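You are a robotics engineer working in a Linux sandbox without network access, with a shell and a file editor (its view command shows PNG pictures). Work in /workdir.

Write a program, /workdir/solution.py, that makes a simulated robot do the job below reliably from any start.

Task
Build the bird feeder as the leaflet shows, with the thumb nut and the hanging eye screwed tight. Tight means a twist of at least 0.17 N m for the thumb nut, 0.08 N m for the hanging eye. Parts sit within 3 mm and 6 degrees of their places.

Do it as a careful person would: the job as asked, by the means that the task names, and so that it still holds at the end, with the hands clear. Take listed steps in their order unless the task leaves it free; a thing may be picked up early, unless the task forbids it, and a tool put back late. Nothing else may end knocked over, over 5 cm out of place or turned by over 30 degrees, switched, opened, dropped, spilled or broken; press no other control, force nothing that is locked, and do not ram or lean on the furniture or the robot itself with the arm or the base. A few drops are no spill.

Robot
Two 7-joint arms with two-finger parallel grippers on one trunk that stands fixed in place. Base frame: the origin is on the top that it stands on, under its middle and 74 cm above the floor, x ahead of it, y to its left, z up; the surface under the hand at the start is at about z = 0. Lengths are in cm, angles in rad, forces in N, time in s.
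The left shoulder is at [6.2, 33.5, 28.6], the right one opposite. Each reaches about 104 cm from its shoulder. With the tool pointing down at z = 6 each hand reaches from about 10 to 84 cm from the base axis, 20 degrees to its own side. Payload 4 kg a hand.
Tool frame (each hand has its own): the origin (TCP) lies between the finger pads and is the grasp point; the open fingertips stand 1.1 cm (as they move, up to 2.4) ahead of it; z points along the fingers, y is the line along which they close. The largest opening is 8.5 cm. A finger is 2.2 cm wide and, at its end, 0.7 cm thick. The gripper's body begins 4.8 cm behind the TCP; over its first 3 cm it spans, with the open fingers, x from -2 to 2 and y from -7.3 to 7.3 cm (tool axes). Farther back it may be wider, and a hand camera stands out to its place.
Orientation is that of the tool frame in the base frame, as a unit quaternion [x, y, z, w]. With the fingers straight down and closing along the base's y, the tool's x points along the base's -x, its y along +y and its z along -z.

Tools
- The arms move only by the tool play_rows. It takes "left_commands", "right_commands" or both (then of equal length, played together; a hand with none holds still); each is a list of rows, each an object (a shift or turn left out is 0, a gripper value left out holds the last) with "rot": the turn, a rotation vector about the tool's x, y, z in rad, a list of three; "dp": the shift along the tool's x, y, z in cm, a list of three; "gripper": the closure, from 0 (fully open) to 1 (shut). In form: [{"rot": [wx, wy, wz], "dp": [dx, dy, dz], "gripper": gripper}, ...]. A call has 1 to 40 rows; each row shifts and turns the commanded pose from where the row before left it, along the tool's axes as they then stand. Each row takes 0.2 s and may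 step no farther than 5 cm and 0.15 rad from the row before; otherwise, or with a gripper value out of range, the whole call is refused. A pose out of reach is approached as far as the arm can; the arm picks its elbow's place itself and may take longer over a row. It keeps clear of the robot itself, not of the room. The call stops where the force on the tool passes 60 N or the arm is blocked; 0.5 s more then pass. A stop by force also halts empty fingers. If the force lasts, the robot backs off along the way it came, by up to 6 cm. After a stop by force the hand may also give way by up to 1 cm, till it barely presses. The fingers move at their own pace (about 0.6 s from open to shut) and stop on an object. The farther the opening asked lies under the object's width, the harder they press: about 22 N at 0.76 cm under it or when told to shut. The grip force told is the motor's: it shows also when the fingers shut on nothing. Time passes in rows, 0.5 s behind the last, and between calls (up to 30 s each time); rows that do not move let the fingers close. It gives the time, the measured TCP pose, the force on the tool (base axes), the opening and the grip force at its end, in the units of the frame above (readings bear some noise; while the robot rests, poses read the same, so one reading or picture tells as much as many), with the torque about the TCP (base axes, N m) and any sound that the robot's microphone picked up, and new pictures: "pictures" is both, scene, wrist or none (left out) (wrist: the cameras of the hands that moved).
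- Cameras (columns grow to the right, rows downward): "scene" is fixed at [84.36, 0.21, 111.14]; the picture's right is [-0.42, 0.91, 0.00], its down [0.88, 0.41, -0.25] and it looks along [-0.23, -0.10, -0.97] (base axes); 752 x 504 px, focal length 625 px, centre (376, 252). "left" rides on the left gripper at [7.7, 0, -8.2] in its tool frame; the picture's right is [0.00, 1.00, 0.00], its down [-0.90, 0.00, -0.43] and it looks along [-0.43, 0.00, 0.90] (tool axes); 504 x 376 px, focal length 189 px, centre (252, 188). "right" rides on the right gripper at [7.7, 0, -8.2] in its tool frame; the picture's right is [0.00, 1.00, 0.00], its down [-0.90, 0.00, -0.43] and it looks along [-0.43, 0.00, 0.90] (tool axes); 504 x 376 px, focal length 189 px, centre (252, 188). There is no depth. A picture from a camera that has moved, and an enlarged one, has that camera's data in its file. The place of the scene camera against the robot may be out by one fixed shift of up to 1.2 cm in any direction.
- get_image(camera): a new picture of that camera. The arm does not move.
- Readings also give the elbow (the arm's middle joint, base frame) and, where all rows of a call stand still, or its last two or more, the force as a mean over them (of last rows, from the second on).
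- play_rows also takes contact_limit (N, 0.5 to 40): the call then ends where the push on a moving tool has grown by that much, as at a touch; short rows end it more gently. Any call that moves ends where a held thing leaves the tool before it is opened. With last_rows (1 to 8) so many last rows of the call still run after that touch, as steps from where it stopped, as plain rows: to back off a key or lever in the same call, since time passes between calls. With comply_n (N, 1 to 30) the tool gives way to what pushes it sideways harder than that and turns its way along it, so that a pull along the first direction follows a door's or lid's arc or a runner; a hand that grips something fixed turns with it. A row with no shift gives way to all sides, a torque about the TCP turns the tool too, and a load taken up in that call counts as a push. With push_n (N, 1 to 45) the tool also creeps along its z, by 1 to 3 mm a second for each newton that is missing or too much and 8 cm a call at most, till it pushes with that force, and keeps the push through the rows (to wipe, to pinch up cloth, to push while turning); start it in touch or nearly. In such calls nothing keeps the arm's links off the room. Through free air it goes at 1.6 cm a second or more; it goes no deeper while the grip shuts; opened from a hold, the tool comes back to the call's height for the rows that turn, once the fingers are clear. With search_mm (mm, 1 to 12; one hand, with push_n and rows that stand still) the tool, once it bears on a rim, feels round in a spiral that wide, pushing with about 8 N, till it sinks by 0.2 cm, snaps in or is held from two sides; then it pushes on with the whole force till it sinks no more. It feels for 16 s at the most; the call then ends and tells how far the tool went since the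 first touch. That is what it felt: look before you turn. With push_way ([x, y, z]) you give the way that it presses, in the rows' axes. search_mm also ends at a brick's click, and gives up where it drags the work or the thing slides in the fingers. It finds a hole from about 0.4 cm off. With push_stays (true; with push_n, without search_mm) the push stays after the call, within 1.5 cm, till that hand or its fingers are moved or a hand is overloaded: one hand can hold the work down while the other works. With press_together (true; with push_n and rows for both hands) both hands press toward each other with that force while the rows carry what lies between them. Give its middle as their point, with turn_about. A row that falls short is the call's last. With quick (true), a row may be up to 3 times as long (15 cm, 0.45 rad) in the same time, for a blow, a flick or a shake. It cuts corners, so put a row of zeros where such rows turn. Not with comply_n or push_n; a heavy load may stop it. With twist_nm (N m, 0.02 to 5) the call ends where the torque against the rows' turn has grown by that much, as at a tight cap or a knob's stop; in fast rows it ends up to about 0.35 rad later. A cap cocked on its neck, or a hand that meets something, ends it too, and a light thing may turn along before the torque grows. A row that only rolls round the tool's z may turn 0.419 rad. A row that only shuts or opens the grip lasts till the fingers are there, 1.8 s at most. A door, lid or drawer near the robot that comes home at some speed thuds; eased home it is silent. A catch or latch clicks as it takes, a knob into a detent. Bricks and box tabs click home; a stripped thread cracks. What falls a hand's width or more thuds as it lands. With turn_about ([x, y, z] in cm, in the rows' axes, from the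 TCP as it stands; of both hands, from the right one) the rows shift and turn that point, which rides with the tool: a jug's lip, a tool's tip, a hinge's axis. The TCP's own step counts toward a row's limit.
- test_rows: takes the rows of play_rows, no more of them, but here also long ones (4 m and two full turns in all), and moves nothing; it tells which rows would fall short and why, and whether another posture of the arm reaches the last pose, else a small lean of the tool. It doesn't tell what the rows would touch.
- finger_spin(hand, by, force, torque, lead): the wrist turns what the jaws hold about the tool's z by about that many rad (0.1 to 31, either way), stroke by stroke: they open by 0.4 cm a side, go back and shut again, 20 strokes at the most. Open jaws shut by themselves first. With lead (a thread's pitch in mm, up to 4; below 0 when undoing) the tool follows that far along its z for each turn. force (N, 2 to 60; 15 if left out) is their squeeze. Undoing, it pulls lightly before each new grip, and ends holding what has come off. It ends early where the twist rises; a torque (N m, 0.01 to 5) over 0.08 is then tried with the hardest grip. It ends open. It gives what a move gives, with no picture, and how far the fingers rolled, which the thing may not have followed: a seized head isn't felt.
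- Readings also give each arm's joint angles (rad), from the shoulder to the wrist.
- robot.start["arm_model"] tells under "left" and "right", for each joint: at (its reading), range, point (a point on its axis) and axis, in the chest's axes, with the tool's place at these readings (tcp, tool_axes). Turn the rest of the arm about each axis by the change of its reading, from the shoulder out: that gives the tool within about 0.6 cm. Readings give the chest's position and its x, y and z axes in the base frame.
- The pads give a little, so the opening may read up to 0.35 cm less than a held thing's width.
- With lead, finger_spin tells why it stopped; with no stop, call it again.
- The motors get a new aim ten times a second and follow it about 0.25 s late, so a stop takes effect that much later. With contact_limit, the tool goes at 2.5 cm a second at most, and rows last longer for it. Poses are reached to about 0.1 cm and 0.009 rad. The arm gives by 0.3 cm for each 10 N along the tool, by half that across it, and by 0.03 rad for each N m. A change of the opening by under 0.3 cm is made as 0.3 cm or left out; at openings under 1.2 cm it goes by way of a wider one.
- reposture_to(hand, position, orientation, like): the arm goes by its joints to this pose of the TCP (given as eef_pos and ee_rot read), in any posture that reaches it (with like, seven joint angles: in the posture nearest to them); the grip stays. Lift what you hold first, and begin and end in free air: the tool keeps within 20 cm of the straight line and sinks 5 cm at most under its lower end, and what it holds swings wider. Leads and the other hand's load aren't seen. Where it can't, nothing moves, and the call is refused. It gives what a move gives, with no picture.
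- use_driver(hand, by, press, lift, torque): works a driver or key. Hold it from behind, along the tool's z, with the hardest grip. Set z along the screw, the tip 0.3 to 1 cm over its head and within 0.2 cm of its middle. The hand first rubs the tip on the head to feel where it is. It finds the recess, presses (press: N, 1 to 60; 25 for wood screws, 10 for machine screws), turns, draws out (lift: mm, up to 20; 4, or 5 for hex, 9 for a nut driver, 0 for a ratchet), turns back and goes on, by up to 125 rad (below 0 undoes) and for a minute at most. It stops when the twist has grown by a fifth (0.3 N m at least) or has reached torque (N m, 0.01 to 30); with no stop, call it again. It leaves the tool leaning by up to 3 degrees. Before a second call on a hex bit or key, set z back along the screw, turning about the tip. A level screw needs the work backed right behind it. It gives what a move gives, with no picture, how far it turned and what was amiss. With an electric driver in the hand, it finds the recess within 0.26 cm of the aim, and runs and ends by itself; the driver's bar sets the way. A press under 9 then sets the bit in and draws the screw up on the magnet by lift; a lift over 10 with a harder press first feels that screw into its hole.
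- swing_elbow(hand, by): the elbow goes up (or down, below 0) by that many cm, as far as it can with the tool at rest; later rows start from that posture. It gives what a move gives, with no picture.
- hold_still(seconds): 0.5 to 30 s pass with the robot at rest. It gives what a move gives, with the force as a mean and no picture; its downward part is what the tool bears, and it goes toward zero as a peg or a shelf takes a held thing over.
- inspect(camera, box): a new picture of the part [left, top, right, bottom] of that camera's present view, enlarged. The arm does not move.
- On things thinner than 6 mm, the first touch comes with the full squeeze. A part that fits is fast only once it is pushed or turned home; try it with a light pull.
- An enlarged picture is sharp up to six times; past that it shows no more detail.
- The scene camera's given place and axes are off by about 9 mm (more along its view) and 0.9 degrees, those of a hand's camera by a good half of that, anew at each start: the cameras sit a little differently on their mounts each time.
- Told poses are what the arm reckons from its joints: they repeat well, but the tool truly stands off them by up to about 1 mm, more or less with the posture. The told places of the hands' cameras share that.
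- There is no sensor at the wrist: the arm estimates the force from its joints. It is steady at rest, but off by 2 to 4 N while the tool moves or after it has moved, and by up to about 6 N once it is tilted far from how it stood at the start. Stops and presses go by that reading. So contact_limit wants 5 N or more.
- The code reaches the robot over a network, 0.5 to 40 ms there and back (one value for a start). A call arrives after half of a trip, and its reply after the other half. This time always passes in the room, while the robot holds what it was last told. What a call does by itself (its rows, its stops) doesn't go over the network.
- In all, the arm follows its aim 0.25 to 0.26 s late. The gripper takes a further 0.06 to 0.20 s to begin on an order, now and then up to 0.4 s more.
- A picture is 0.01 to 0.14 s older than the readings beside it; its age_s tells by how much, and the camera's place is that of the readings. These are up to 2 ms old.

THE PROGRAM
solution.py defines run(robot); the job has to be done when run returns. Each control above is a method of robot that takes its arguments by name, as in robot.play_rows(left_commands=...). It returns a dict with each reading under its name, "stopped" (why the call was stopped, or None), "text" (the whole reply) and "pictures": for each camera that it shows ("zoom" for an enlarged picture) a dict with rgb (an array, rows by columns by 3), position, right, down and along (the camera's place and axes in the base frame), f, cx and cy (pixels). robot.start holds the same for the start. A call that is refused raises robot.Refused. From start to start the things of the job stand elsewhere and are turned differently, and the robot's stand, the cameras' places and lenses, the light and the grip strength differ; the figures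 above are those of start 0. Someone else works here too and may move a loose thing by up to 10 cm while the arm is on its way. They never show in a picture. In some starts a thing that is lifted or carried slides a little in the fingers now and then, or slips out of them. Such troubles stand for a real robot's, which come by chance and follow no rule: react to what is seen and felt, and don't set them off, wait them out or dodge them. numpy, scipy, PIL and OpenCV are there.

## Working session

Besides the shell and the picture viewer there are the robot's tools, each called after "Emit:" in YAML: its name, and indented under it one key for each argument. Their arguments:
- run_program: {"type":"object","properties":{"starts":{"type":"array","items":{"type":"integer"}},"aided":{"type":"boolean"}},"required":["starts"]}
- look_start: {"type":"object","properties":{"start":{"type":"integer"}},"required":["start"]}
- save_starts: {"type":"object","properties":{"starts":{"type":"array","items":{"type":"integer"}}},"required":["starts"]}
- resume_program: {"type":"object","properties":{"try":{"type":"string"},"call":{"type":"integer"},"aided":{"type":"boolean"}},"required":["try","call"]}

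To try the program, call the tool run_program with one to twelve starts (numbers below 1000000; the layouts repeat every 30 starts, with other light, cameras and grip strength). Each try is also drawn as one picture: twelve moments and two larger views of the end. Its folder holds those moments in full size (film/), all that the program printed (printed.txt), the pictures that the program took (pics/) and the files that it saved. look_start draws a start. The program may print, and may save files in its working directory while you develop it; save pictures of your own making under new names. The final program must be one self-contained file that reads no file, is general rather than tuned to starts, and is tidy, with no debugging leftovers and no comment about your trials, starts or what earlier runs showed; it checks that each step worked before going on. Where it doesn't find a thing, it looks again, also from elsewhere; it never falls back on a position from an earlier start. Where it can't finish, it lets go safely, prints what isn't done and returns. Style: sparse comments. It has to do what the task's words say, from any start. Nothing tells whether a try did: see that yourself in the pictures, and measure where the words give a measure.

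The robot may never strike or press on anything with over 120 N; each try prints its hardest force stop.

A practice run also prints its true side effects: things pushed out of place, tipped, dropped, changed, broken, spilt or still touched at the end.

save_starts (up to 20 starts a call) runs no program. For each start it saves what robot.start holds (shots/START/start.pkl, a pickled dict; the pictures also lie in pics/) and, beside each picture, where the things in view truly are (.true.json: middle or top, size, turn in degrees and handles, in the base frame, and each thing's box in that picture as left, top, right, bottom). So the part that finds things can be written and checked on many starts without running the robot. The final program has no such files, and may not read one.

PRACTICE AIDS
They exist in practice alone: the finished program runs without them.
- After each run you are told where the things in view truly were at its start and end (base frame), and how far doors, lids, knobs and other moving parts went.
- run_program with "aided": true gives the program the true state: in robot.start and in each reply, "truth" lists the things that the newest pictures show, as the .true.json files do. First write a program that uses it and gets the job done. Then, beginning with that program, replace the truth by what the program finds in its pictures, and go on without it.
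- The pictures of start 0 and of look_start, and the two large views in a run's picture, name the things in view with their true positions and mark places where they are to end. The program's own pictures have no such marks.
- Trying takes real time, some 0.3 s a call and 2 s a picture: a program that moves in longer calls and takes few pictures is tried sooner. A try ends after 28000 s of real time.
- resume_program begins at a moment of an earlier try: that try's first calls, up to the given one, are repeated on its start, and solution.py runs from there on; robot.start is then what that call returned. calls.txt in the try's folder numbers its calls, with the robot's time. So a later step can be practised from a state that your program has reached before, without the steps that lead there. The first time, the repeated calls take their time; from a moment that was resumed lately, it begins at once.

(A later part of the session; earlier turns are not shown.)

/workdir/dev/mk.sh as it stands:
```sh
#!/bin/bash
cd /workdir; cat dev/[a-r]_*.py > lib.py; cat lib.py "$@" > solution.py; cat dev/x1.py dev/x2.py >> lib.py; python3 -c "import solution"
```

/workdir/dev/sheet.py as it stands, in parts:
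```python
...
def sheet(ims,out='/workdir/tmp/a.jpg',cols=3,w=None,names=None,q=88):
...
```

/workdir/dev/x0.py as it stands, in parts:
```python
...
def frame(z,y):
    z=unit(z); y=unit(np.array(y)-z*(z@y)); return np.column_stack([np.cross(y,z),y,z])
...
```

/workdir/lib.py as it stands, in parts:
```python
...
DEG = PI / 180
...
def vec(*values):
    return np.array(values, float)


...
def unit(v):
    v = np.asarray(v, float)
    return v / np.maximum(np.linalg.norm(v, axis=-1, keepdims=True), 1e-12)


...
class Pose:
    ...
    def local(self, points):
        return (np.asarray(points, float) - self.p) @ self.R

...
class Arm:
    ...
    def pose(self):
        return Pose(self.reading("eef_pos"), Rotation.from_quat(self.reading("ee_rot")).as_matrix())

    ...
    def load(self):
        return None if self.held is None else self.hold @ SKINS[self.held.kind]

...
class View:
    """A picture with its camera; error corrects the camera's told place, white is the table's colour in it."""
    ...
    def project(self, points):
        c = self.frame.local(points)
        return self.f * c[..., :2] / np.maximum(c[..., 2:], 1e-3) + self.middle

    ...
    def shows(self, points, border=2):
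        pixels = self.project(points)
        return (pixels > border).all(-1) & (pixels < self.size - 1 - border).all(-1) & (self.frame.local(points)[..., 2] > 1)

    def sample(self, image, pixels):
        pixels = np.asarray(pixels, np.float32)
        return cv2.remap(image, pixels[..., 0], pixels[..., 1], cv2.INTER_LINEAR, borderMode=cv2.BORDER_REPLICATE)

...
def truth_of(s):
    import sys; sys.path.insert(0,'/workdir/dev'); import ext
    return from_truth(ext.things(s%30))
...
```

```bash
cd /workdir/dev; cat x1.py x2.py t2.py t3.py fake.py; cat ../tmp/all.sh ../tmp/plan.py ../tmp/o.py ../tmp/v.py
```

```text
import pickle, time, json
NAMES={'feeder base':'base','perch':'perch','seed cone':'cone','port ring':'ring','seed tube':'tube','feeder roof':'roof','thumb nut':'nut','hanging eye':'eye','leaflet':'leaflet','perch holder':'holder'}
def from_truth(T):
    out=[]
    for t in T:
        k=NAMES[t['name']]; R=rot_z(t['yaw']*DEG)
        if t['tilt']: R=R@rot_x(t['tilt']*DEG)
        out.append(Thing(k,Pose(np.array(t['centre'])-R@vec(0,0,t['size'][2]/2),R)))
        if not t['tilt']: out[-1].pose.p[2]=t['foot_top_z'][0]
    return out
def overlay(view,things,others=(),gamma=.7,col=(0,0,255)):
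    im=(255*(view.rgb[:,:,::-1]/255.)**gamma).astype(np.uint8).copy()
    for t in things:
        P,W,O=seen_edges(view,t,[o for o in others if o is not t],500)
        for u,o in zip(view.project(t.pose@P),O):
            x,y=np.rint(u).astype(int); im[y,x]=col if o else (255,0,255)
    return im
def fingers(gap):
    p,r=hand_solids(gap); return p+r[:7]
def load_view(fn,which='zoom',err=None):
    d=pickle.load(open(fn,'rb')); return View(d[which],err,table_colour(View(d['full'])),(Pose(*d['pose']),fingers(d['gap'])))
def truth_of(s):
    import sys; sys.path.insert(0,'/workdir/dev'); import ext
    return from_truth(ext.things(s%30))
def show(p): return f"{np.round(p.p,3)} yaw {p.yaw/DEG:.2f} tilt {np.round(p.R[:2,2]/DEG,2)}"


import base64, os
def forces(a): return f"F{np.round(a.reading('force'),1)} M{np.round(a.reading('moment'),2)}"
def save_state(rig,name):
    d=dict(things=[(t.kind,t.pose.p,t.pose.R,t.doubt,t.fitted) for t in rig.things],
      arms={n:dict(err=(a.camera.error.p,a.camera.error.R),cal=a.camera.calibrated,held=rig.things.index(a.held) if a.held else None,hold=(a.hold.p,a.hold.R) if a.held else None,white=a.camera.white,aim=(a.aim.p,a.aim.R),grip=GRIPS[a.held.kind].index(a.grip) if a.held else None) for n,a in rig.arms.items()},
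      start=rig.first,ground=rig.ground,active=rig.active and rig.active.name)
    pickle.dump(d,open(f'state_{name}.pkl','wb')); print('## saved',name,'time',rig.state['time'])
class Wrap:
    def __init__(s,robot,start): s.r=robot; s.start=start
    def __getattr__(s,k): return getattr(s.r,k)
def dev_rig(robot,state=None,cls=None):
    cls=cls or Rig; record_views()
    if state:
        d=pickle.load(open(state,'rb')); rig=cls(Wrap(robot,d['start'])); rig.first=d['start']; rig.state.update(robot.hold_still(seconds=.5))
        rig.things=[Thing(k,Pose(p,R),do,f) for k,p,R,do,f in d['things']]
        for n,a in rig.arms.items():
            e=d['arms'][n]; a.camera.error=Pose(*e['err']); a.camera.calibrated=e['cal']
            if e['held'] is not None: a.held=rig.things[e['held']]; a.hold=Pose(*e['hold']); a.grip=GRIPS[a.held.kind][e['grip']]
            a.camera.white=e['white']; a.aim=Pose(*e['aim'])
        rig.ground=d['ground']; rig.active=rig.arms.get(d['active'])
    else:
        rig=cls(robot); rig.first={k:v for k,v in robot.start.items()}
    oc=rig.call
    def call(c,**k):
        r=oc(c,**k)
        if c=='reposture_to': print('   reposture',r['time'])
        if r.get('stopped') : print('   stopped:',r['stopped'][:r['stopped'].find('; the commanded')].replace('the force on the tool changed by as much as was asked','touch')[11:])
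        for line in r['text'].splitlines():
            if 'sound' in line.lower() or 'heard' in line.lower(): print('   ',line[:150])
        return r
    rig.call=call
    return rig
def snap(name,view,things):
    cv2.imwrite(f'o_{name}.jpg',overlay(view,things))
def LOG(*a): print('  ',*a,f'#{VIEWS[0]}')
def use(rig,a):
    if rig.active is not a: a.other.park()
    rig.active=a
    if not a.camera.calibrated: print('cal',a.name,round(a.camera.calibrate(rig.base),2),np.round(a.camera.error.p,3),np.round(rotvec_of(a.camera.error.R)/DEG,3),show(rig.base.pose),a.camera.white)
def fetch(rig,seats):
    while True:
        P=Planner(rig,seats); v=P.choose([t for t in rig.of_kind(seats[0].kind) if not t.fitted]); a=v.arm; use(rig,a); print(v.thing.kind,a.name,v.thing.centre.round())
        try: take(v)
        except Moved as e: print(e); continue
        w=v.grip.final and visit_to_seat(a,v.thing,a.hold,v.grip.width,seats)
        if w: return w
        with rig.supposing(): w=P.relay(a,v.thing,a.hold,v.grip)
        lay(w)
import inspect as _insp
VIEWS=[0]
def record_views():
    old=HandCamera.view
    def view(s,*a,**k):
        v=old(s,*a,**k); arm=s.arm; VIEWS[0]+=1; st=_insp.stack(0)
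        pickle.dump(dict(jpg=cv2.imencode('.jpg',v.rgb,[1,97,cv2.IMWRITE_JPEG_SAMPLING_FACTOR,cv2.IMWRITE_JPEG_SAMPLING_FACTOR_444])[1],told=(v.told.p,v.told.R),f=v.f,mid=v.middle,err=(s.error.p,s.error.R),white=s.white,tool=(arm.pose.p,arm.pose.R),gap=arm.gap,
          things=[(t.kind,t.pose.p,t.pose.R,t.doubt,t.fitted) for t in arm.rig.things],held=arm.rig.things.index(arm.held) if arm.held else None,by=[f.function for f in st[1:4]],time=arm.rig.state['time'],arm=arm.name),open(f'v_{VIEWS[0]:03d}.pkl','wb'))
        return v
    HandCamera.view=view
def recorded(fn):
    d=pickle.load(open(fn,'rb')); p,R=d['told']
    v=View(dict(rgb=cv2.imdecode(d['jpg'],1),position=p,right=R[:,0],down=R[:,1],along=R[:,2],f=d['f'],cx=d['mid'][0]+.5,cy=d['mid'][1]+.5),Pose(*d['err']),d['white'],(Pose(*d['tool']),fingers(d['gap'])))
    v.things=[Thing(k,Pose(p,R),do,f) for k,p,R,do,f in d['things']]; v.held=None if d['held'] is None else v.things[d['held']]; v.by=d['by']; v.tool=Pose(*d['tool']); v.time=d['time']; v.gap=d['gap']
    return v
def run(robot):
    rig=dev_rig(robot); T=robot.start['truth']; rig.things+=from_truth(T['things'] if isinstance(T,dict) else T); rig.ground=[t.centre[:2] for t in rig.things[1:]]
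    for n,seats in enumerate(STEPS[:7]):
        seats=list(seats)
        while seats:
            w=fetch(rig,seats); seat_part(w); seats.remove(w.seat)
        save_state(rig,str(n))
def run(robot):
    rig=dev_rig(robot,'/workdir/runs/022_start3/state_eye.pkl'); a=rig.arms['right']
    def st(n):
        print(n,'t',rig.state['time'],np.round(a.pose.p,2),'q7',a.q[0,6],'gap',a.gap,a.reading('finger_force'),forces(a))
    def truth():
        T=robot.get_image(camera='scene')['truth']; T=T['things'] if isinstance(T,dict) else T
        print([(t['name'][-4:],t['yaw'],t['centre'][2]) for t in T if t['name'] in('feeder base','thumb nut','hanging eye')])
    top=a.aim.shifted(-.1*UP); a.go([top])
    def at(k,angle): return top.shifted(-.05*k*UP)@Pose(R=rot_z(angle))
    for k in range(24):
        if k: a.set_gap(3.6); a.go([at(k,PI/2),at(k,0)],swing=.4,rest=1); a.set_gap(0)
        free=a.go([at(k,PI/2),at(k+1,PI)],swing=.27,strict=False,twist_nm=.3); st(k)
        if k%6==0: truth()
        if not free: break
    truth(); a.camera.view(a.pose@a.load,1)
    for k in range(10):
        a.play([{'rot':[0,0,.06]},{},{}]); st('more')
    truth()
"""Kinematic stand-in for the robot."""
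from lib import *
class Fake:
    class Refused(Exception): pass
    def __init__(s,n):
        s.start=pickle.load(open(f'/workdir/shots/{n}/start.pkl','rb')); st=s.start
        s.ch={h:Chain(st['arm_model'][h],np.array(st['chest position'])) for h in HANDS}
        s.aim={h:Pose(st[h+'_eef_pos'],Rotation.from_quat(st[h+'_ee_rot']).as_matrix()) for h in HANDS}
        s.q={h:s.ch[h].settle(np.array([st[h+'_joint angles']]),s.aim[h])[0] for h in HANDS}; s.gap={h:8.5 for h in HANDS}; s.t=0; s.rep=0; s.short=0
    def reply(s,stopped=None,text=''):
        d=dict(time=s.t,stopped=stopped,text=text)
        for h in HANDS:
            _,_,p,R=s.ch[h].forward(s.q[h]); d.update({h+'_eef_pos':p[0],h+'_ee_rot':Rotation.from_matrix(R[0]).as_quat(),h+'_joint angles':s.q[h][0],h+'_finger_gap':s.gap[h]})
        return d
    def go(s,h,rows):
        q,aim,gap,ch=s.q[h],s.aim[h],s.gap[h],s.ch[h]; short=False
        for r in rows:
            to=aim@Pose(r.get('dp',(0,0,0)),turn(r.get('rot',(0,0,0))))
            for p in aim.steps_to(to,2.5,.07):
                q,left=ch.settle(q,p,2)
                if ch.room(q)[0]<0 or left[0]>.004: short=True; q=np.clip(q,ch.low,ch.high)
            aim=to
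            if 'gripper' in r: gap=8.53*(1-r['gripper'])
        return q,aim,gap,short
    def play_rows(s,**k):
        st=None
        for h in HANDS:
            if h+'_commands' in k:
                s.q[h],s.aim[h],s.gap[h],short=s.go(h,k[h+'_commands']); s.t+=.5+.2*len(k[h+'_commands'])
                if short: st='fell short'; s.short+=1
        return s.reply(st)
    def test_rows(s,**k):
        return dict(text='fall short' if any(s.go(h,k[h+'_commands'])[3] for h in HANDS if h+'_commands' in k) else 'ok')
    def reposture_to(s,hand,position,orientation,like):
        s.aim[hand]=Pose(position,Rotation.from_quat(orientation).as_matrix()); s.q[hand]=s.ch[hand].settle(np.array([like]),s.aim[hand])[0]; s.t+=10; s.rep+=1
        return s.reply()
#!/bin/bash
cd /workdir; export OMP_NUM_THREADS=1
timeout 560 python3 $1 $(seq 0 2 29) > tmp/p0.txt 2>&1 &
timeout 560 python3 $1 $(seq 1 2 29) > tmp/p1.txt 2>&1; wait; cat tmp/p0.txt tmp/p1.txt | sort -s -n -k1,1 | cut -c1-${2:-220}
import sys; sys.path[:0]=['/workdir','/workdir/dev']
from fake import *
class Stop(Exception): pass
def do(v,s):
    a=v.arm
    if rig.active is not a: a.other.park()
    rig.active=a; r=F.rep
    try: a.travel(v.legs); a.set_gap(v.legs[0].gap); a.go([l.pose for l in v.legs[1:]])
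    except Blocked as e: raise Stop(s+f'[{e} {v.thing.kind} {v.legs[0].pose.p.round()}]')
    return s+'*'*(F.rep-r)
for n in map(int,sys.argv[1:]):
    F=Fake(n); rig=Rig(F); rig.things+=truth_of(n); t0=time.time(); out=[]; rig.ground=[t.centre[:2] for t in rig.things[1:]]
    try:
      for seats in STEPS:
        k=seats[0].kind; seats=list(seats)
        while seats:
            s=k[:2]+':'
            for it in range(5):
                P=Planner(rig,seats)
                try: v=P.choose([t for t in rig.of_kind(k) if not t.fitted])
                except Failed as e:
                    s+='FAIL'; th=([t for t in rig.of_kind(k) if not t.fitted]+[Thing(k,Pose())])[0]; s+=str(th.centre.round()); th.fitted=True; th.pose=rig.base.pose@seats.pop().pose; break
                a=v.arm; s+=a.name[0]; h=v.grip.tool.inverse(); s=do(v,s); a.held,a.hold,a.grip=v.thing,h,v.grip; a.set_gap(v.grip.width)
                if a.pose.apart(v.tool)<1: a.go([v.legs[0].pose],strict=False)
                w=v.grip.final and visit_to_seat(a,v.thing,h,v.grip.width,seats)
                if w: s=do(w,s+'>'); a.held=None; v.thing.pose=w.place; v.thing.fitted=True; seats.remove(w.seat); break
                with rig.supposing(): w=P.relay(a,v.thing,h,v.grip)
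                if not w: s+='NORELAY'; a.held=None; continue
                s=do(w,s+('^' if w.place.tilt<.1 else '_')); a.held=None; v.thing.pose=w.place; a.go([w.legs[0].pose],strict=False)
            else: s+='LOOP'; seats.pop()
            out.append(s)
    except Stop as e: out.append(str(e))
    print(n,' '.join(out),'sim',round(F.t),'cpu',round(time.time()-t0),flush=True)
import sys,glob; sys.path[:0]=['/workdir','/workdir/dev']
from lib import *
from sheet import *
run=sorted(glob.glob(f'/workdir/runs/{sys.argv[1]}_*'))[0]; cols=int(sys.argv[2]); w=int(sys.argv[3]); ims=[]; names=[]
for k in sys.argv[4:]:
    v=recorded(f'{run}/v_{int(k.strip("+")):03d}.pkl'); T=[t for t in v.things if t.kind not in('trunk','leaflet') and v.shows(t.centre,-150)]
    ims.append(overlay(v,T if k.endswith('+') else [],T,.75)); names.append(k+' '+v.by[0]+f' {v.time:.0f}')
sheet(ims,cols=cols,w=w,names=names)
import sys,glob; sys.path.insert(0,'/workdir/dev')
from sheet import *
run=sorted(glob.glob(f'/workdir/runs/{sys.argv[1]}_*'))[0]; cols=int(sys.argv[2]); w=int(sys.argv[3])
fs=[]
for k in sys.argv[4:]: fs+=sorted(glob.glob(f'{run}/pics/{int(k):03d}_*.png') if k.isdigit() else glob.glob(f'{run}/{k}'))
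sheet([(255*(cv2.imread(f)/255.)**.75).astype(np.uint8) for f in fs],cols=cols,w=w,names=[f.split('/')[-1][:-4] for f in fs])
```

View /workdir/tmp/m0.jpg

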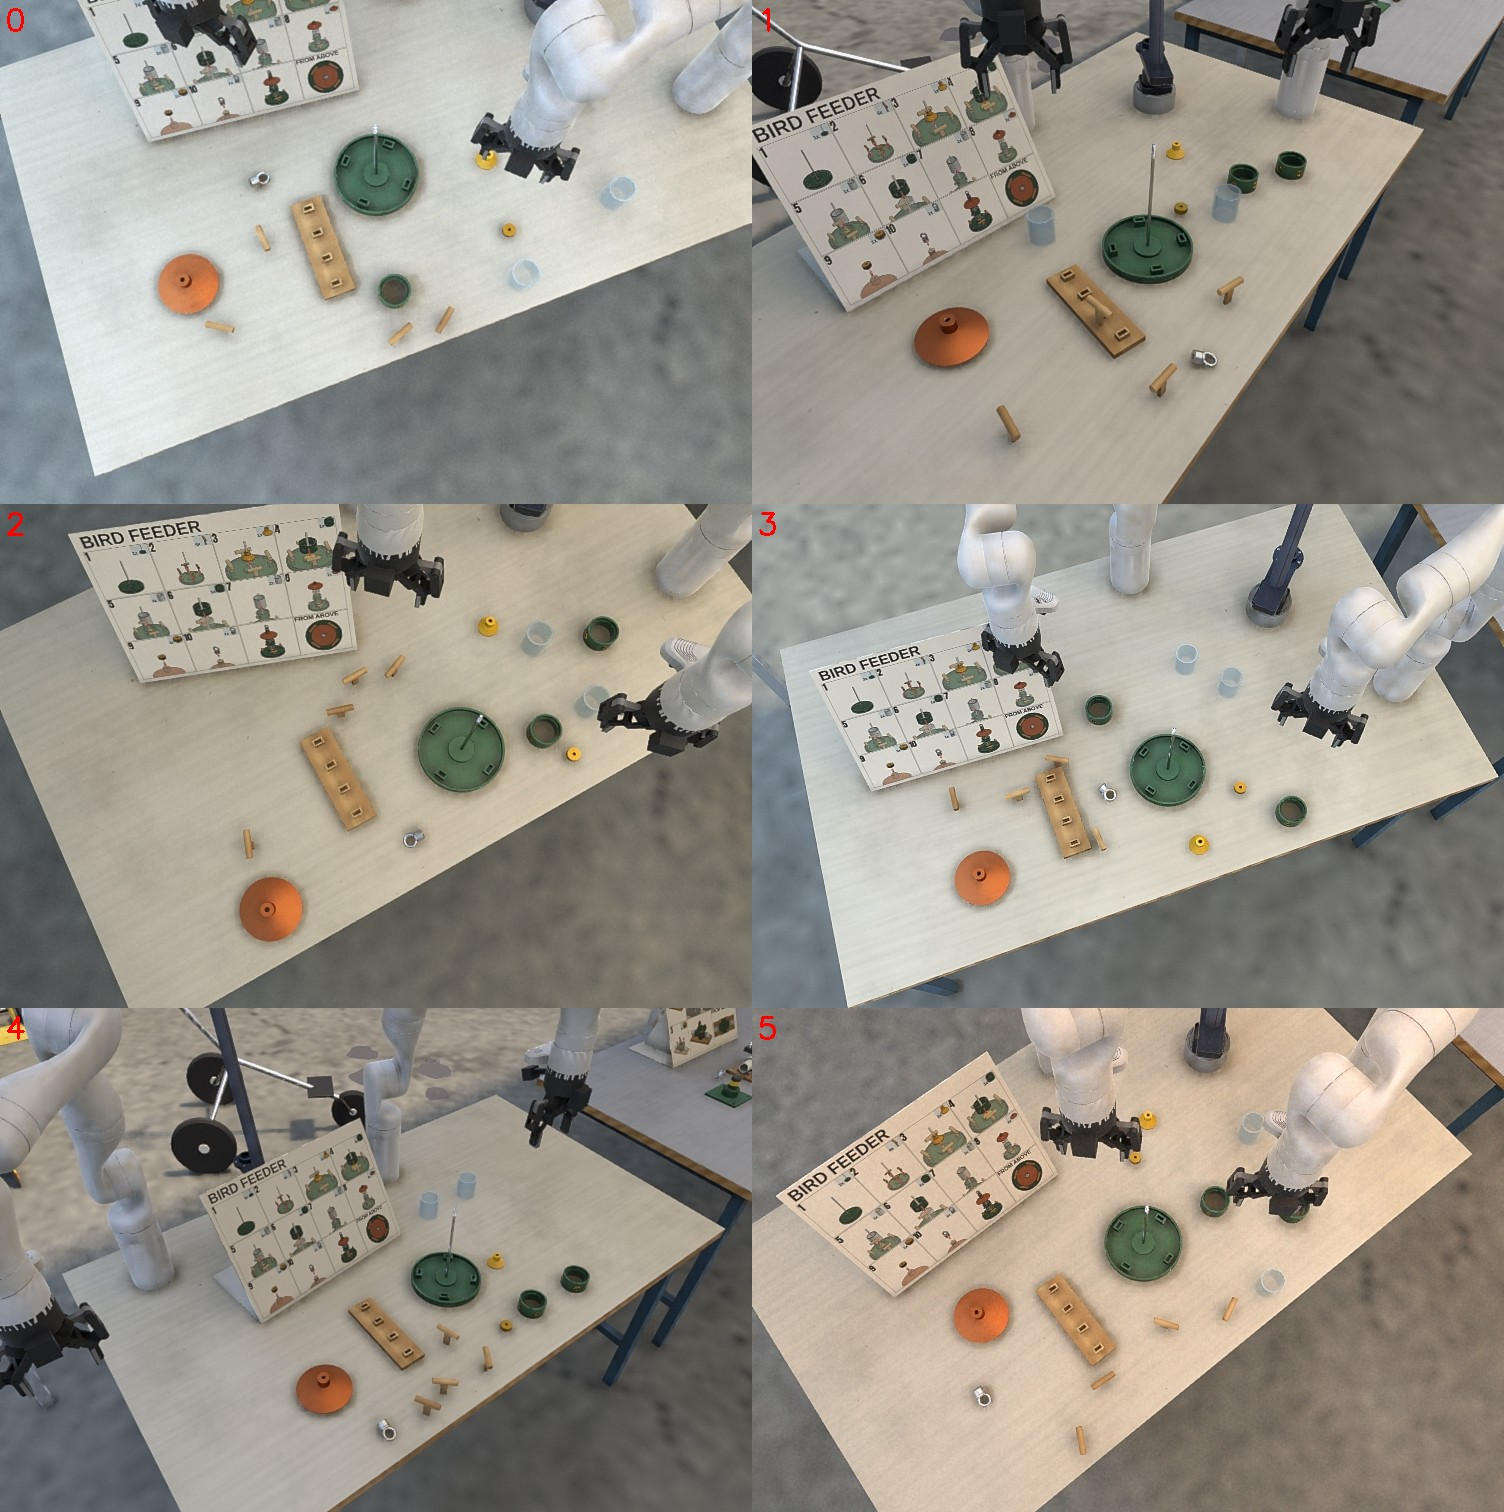

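```bash
cd /workdir; cat dev/ext.py dev/sheet.py; ls shots/3 shots/3/pics; python3 - <<'E'
import json
d=json.load(open('shots/3/pics/000_scene.true.json'))
print(json.dumps(d)[:1500])
E
ls runs/018_start3 | head -20; ls runs/018_start3/pics | head; tail -5 runs/018_start3/calls.txt
```

```text
import json,pickle,numpy as np
def things(s):
    th={}
    for k in (s,s+30):
        for c in ['scene','left','right']:
            try: T=json.load(open(f'/workdir/shots/{k}/pics/000_{c}.true.json'))['things']
            except: continue
            for t in T:
                if not any(o['name']==t['name'] and np.linalg.norm(np.subtract(o['centre'],t['centre']))<1.5 for o in th.values()): th[len(th)]=t
    return list(th.values())
if __name__=='__main__':
  for s in range(30):
    T=things(s); out=[]
    for t in T:
        c=np.array(t['centre'][:2]); dl=np.linalg.norm(c-[6,33]); dr=np.linalg.norm(c-[6,-33]); do=np.linalg.norm(c)
        if t['name'] not in('leaflet','perch holder') and (min(dl,dr)>70 or min(dl,dr)<24 or do<20 or c[0]<12): out.append(f"{t['name'][-5:]}{c.round().tolist()} {dl:.0f}/{dr:.0f}")
    print(s,len(T),out)
import cv2,numpy as np
def sheet(ims,out='/workdir/tmp/a.jpg',cols=3,w=None,names=None,q=88):
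    ims=[i.copy() for i in ims]
    if w: ims=[cv2.resize(i,(w,round(i.shape[0]*w/i.shape[1])),interpolation=cv2.INTER_AREA) for i in ims]
    H=max(i.shape[0] for i in ims); W=max(i.shape[1] for i in ims)
    ims=[cv2.copyMakeBorder(i,0,H-i.shape[0],0,W-i.shape[1],0) for i in ims]
    for i,n in zip(ims,names or []): cv2.putText(i,str(n),(4,16),0,.5,(0,0,255),1,16)
    while len(ims)%cols: ims.append(0*ims[0])
    cv2.imwrite(out,np.vstack([np.hstack(ims[i:i+cols]) for i in range(0,len(ims),cols)]),[1,q])
shots/3:
pics
start.pkl

shots/3/pics:
000_left.json
000_left.png
000_left.true.json
000_right.json
000_right.png
000_right.true.json
000_scene.json
000_scene.png
000_scene.true.json
{"time_s": 0.0, "things": [{"name": "feeder base", "centre": [47.3, -4.4, 11.3], "size": [16.0, 16.0, 22.5], "yaw": -56.0, "tilt": 0, "foot_top_z": [0.0, 22.5], "box": [378, 223, 454, 303]}, {"name": "perch", "centre": [67.9, -10.3, 2.3], "size": [5.0, 1.2, 4.6], "yaw": -130.0, "tilt": 0, "foot_top_z": [0.0, 4.6], "box": [340, 323, 355, 347]}, {"name": "perch", "centre": [73.2, -40.8, 2.3], "size": [5.0, 1.2, 4.6], "yaw": -137.0, "tilt": 0, "foot_top_z": [0.0, 4.6], "box": [197, 283, 208, 307]}, {"name": "perch", "centre": [66.6, -29.7, 2.3], "size": [5.0, 1.2, 4.6], "yaw": 136.0, "tilt": 0, "foot_top_z": [0.0, 4.6], "box": [253, 283, 278, 298]}, {"name": "perch", "centre": [56.3, -25.9, 2.3], "size": [5.0, 1.2, 4.6], "yaw": -73.0, "tilt": 0, "foot_top_z": [0.0, 4.6], "box": [293, 251, 317, 263]}, {"name": "seed cone", "centre": [59.3, 8.1, 1.4], "size": [4.1, 4.1, 2.8], "yaw": 108.0, "tilt": 0, "foot_top_z": [0.0, 2.8], "box": [437, 331, 457, 351]}, {"name": "port ring", "centre": [44.9, 22.6, 1.6], "size": [5.9, 5.9, 3.2], "yaw": 94.0, "tilt": 0, "foot_top_z": [0.0, 3.2], "box": [523, 292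, 555, 323]}, {"name": "seed tube", "centre": [22.1, -11.4, 2.8], "size": [5.0, 5.0, 5.5], "yaw": -65.0, "tilt": 0, "foot_top_z": [0.0, 5.5], "box": [422, 140, 446, 171]}, {"name": "port ring", "centre": [41.3, -23.6, 1.6], "size": [5.9, 5.9, 3.2], "yaw": 92.0, "tilt": 0, "foot_top_z": [0.0, 3.2], "box": [333, 191, 361, 221]}, {"name": "seed tube", "centre": [23.2, -0.3, 2.8], "size": [5.0,
calls.txt
film
film.png
pics
printed.txt
solution.py
state_0.pkl
state_1.pkl
state_2.pkl
state_3.pkl
state_4.pkl
state_5.pkl
state_6.pkl
v_001.pkl
v_002.pkl
v_003.pkl
v_004.pkl
v_005.pkl
v_006.pkl
v_007.pkl
000_left.json
000_left.png
000_right.json
000_right.png
000_scene.json
000_scene.png
009_right.json
009_right.png
011_zoom.json
011_zoom.png
298 378.3 s inspect
299 379.4 s play_rows
300 380.3 s play_rows
301 381.6 s play_rows
302 381.6 s inspect
```

```bash
cd /workdir; bash dev/mk.sh dev/x1.py dev/x2.py dev/t2.py; cat > tmp/leaf.py <<'E'
import sys; sys.path[:0]=['/workdir','/workdir/dev']
from lib import *
import ext
tex=[]
for n in range(40):
    st=pickle.load(open(f'shots/{n}/start.pkl','rb')); T=truth_of(n); v=View(st['pictures']['scene'])
    L=[t for t in T if t.kind=='leaflet']; b=[t for t in T if t.kind=='base'][0]; h=[t for t in T if t.kind=='holder']
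    s=f"{n} cam{v.frame.p.round()} f{v.f:.0f} base{b.pose.p[:2].round()} "
    if L:
        l=L[0]; nrm=l.pose.R@unit(vec(0,-26.5,13.2)); c=l.pose@vec(0,-3.1,13.25)
        s+=f"leaf{l.pose.p[:2].round()} {l.pose.yaw/DEG:.0f} cos {nrm@unit(v.frame.p-c):.2f} in {v.shows(l.pose@np.array([[x,-9.7+13.2*t,26.5*t] for x in np.linspace(-21,21,9) for t in np.linspace(0,1,6)])).mean():.2f}"
    if n<30:
        s+=' '+' '.join(f"[{t.kind} z{t.pose.p[2]:.1f} t{t.pose.tilt/DEG:.0f} {h[0].pose.local(t.pose.p)[:2].round(1)}]" for t in T if t.kind=='perch' and (t.pose.p[2]>.2 or t.pose.tilt>.02))
        s+=f" LZ{st['left_eef_pos'][2]:.0f} RZ{st['right_eef_pos'][2]:.0f}"
    print(s)
E
OMP_NUM_THREADS=1 python3 tmp/leaf.py
```

```text
0 cam[ 84.   0. 111.] f625 base[ 48. -17.] leaf[ 38. -50.] 129 cos 0.86 in 0.80  LZ25 RZ34
1 cam[121. -26.  72.] f580 base[ 50. -10.] leaf[ 38. -48.] 126 cos 0.94 in 0.98 [perch z1.2 t0 [-1.4 -3.5]] LZ30 RZ31
2 cam[ 81.  -8. 107.] f594 base[53.  0.] leaf[ 39. -47.] 116 cos 0.81 in 0.96  LZ25 RZ33
3 cam[ 99.  10. 138.] f692 base[47. -4.] leaf[ 57. -50.] 134 cos 0.82 in 1.00  LZ33 RZ30
4 cam[112. -49.  99.] f592 base[47. 20.] leaf[22. -0.] 97 cos 0.84 in 1.00  LZ33 RZ30
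5 cam[ 79.  -9. 110.] f544 base[47. -9.] leaf[ 43. -50.] 137 cos 0.82 in 1.00  LZ25 RZ32
6 cam[ 93.  12. 132.] f692 base[ 51. -10.] leaf[ 38. -50.] 150 cos 0.86 in 0.96 [perch z1.2 t0 [-0.3 -0.3]] LZ30 RZ34
7 cam[ 86. -10. 105.] f581 base[ 45. -10.] leaf[ 44. -50.] 145 cos 0.83 in 0.93 [perch z0.3 t86 [-4.4 -6.3]] LZ28 RZ25
8 cam[ 56. -40. 106.] f586 base[56. -9.] leaf[41. 16.] -8 cos 0.79 in 0.83  LZ28 RZ31
9 cam[ 89.  33. 133.] f692 base[32.  7.] leaf[ 27. -26.] 133 cos 0.88 in 1.00  LZ33 RZ27
10 cam[83. 20. 98.] f558 base[ 47. -12.] leaf[ 39. -43.] 140 cos 0.92 in 0.80  LZ34 RZ32
11 cam[ 82.  -5. 110.] f559 base[44.  3.] leaf[ 39. -44.] 127 cos 0.83 in 1.00  LZ34 RZ31
12 cam[ 83.  -2. 115.] f606 base[ 49. -12.] leaf[ 48. -47.] 129 cos 0.80 in 1.00  LZ30 RZ25
13 cam[ 64.  20. 140.] f649 base[47. -5.] leaf[ 38. -51.] 145 cos 0.81 in 0.83 [perch z1.2 t0 [ 1.7 -7.5]] LZ25 RZ25
14 cam[75.  5. 99.] f566 base[50. -2.] leaf[ 32. -49.] 148 cos 0.89 in 0.93  LZ33 RZ25
15 cam[124. -35.  71.] f549 base[49.  2.] leaf[ 36. -47.] 129 cos 0.88 in 0.98  LZ35 RZ32
16 cam[ 60.  38. 103.] f586 base[36.  8.] leaf[ 52. -22.] -172 cos 0.84 in 0.98  LZ32 RZ27
17 cam[ 80.  13. 105.] f525 base[39.  4.] leaf[ 32. -32.] 137 cos 0.87 in 0.98  LZ32 RZ25
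18 cam[ 96.  -0. 140.] f692 base[55. 20.] leaf[19.  4.] 89 cos 0.84 in 1.00  LZ33 RZ34
19 cam[ 81.   5. 111.] f623 base[52. -9.] leaf[ 51. -48.] 136 cos 0.83 in 0.93  LZ26 RZ27
20 cam[174. -41. 119.] f692 base[43.  8.] leaf[ 39. -43.] 126 cos 0.85 in 1.00  LZ35 RZ34
21 cam[ 40. -73. 140.] f692 base[ 39. -11.] leaf[20. 17.] 1 cos 0.87 in 1.00  LZ29 RZ29
22 cam[ 41. -38. 107.] f538 base[55. -9.] leaf[24. 17.] -1 cos 0.81 in 0.74 [perch z1.2 t0 [-1.9  7. ]] LZ33 RZ31
23 cam[ 92.   2. 141.] f692 base[ 45. -10.] leaf[ 39. -44.] 128 cos 0.81 in 1.00 [perch z0.3 t68 [-1.8 -8.1]] LZ28 RZ25
24 cam[ 94. -94.  81.] f575 base[ 49. -22.] leaf[ 24. -62.] 97 cos 0.85 in 0.94  LZ27 RZ33
25 cam[ 73.  28. 102.] f478 base[39. 28.] leaf[ 50. -23.] 165 cos 0.83 in 1.00 [perch z1.2 t0 [ 1.  -4.6]] LZ28 RZ26
26 cam[ 74.  13. 109.] f564 base[64. 33.] leaf[19.  4.] 88 cos 0.82 in 1.00  LZ33 RZ29
27 cam[ 87.   2. 102.] f614 base[ 45. -12.] leaf[ 46. -51.] 147 cos 0.88 in 1.00  LZ32 RZ31
28 cam[ 76.  13. 103.] f563 base[46. -8.] leaf[ 33. -50.] 155 cos 0.90 in 0.93  LZ28 RZ26
29 cam[ 47. 133.  93.] f692 base[23. 24.] leaf[58. 17.] -132 cos 0.79 in 1.00  LZ31 RZ33
30 cam[ 75.  26. 108.] f501 base[ 48. -17.] leaf[ 38. -50.] 129 cos 0.86 in 0.91
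31 cam[ 70.  -2. 106.] f579 base[ 50. -10.] leaf[ 38. -48.] 126 cos 0.81 in 0.67
32 cam[ 81.  -6. 107.] f643 base[53.  0.] leaf[ 39. -47.] 116 cos 0.81 in 0.83
33 cam[134. -22.  75.] f574 base[47. -4.] leaf[ 57. -50.] 134 cos 0.91 in 0.94
34 cam[128. -58.  77.] f591 base[47. 20.] leaf[22. -0.] 97 cos 0.84 in 1.00
35 cam[122. -29.  81.] f540 base[47. -9.] leaf[ 43. -50.] 137 cos 0.86 in 0.98
36 cam[ 70.  -6. 104.] f555 base[ 51. -10.] leaf[ 38. -50.] 150 cos 0.83 in 0.98
37 cam[ 66.  13. 109.] f580 base[ 45. -10.] leaf[ 44. -50.] 145 cos 0.85 in 0.80
38 cam[117. -73. 115.] f692 base[56. -9.] leaf[41. 16.] -8 cos 0.73 in 1.00
39 cam[ 78.  14. 102.] f685 base[32.  7.] leaf[ 27. -26.] 133 cos 0.88 in 0.98
```

```bash
cd /workdir; cat > tmp/leaf2.py <<'E'
import sys; sys.path[:0]=['/workdir','/workdir/dev']
from lib import *
from sheet import *
ims=[]
X,Tt=np.meshgrid(np.arange(-25,25,.1),np.arange(33,-3,-.1))
up=unit(vec(0,13.2,26.5))
for n in [3,4,5,9,11,12,18,20,21,26,27,29]:
    st=pickle.load(open(f'shots/{n}/start.pkl','rb')); T=truth_of(n); v=View(st['pictures']['scene'])
    l=[t for t in T if t.kind=='leaflet'][0]
    P=X[...,None]*vec(1,0,0)+vec(0,-9.7,0)+Tt[...,None]*up
    im=v.sample(v.rgb,v.project(l.pose@P))[:,:,::-1].copy()
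    for x in (-20,-10,0,10,20): cv2.line(im,((x+25)*10,0),((x+25)*10,8),(0,0,255),1)
    for y in (0,10,20,30): cv2.line(im,(0,(33-y)*10),(8,(33-y)*10),(0,0,255),1)
    ims.append(im)
sheet(ims,cols=3,w=500)
E
OMP_NUM_THREADS=1 python3 tmp/leaf2.py
```

```text
(no output)
```

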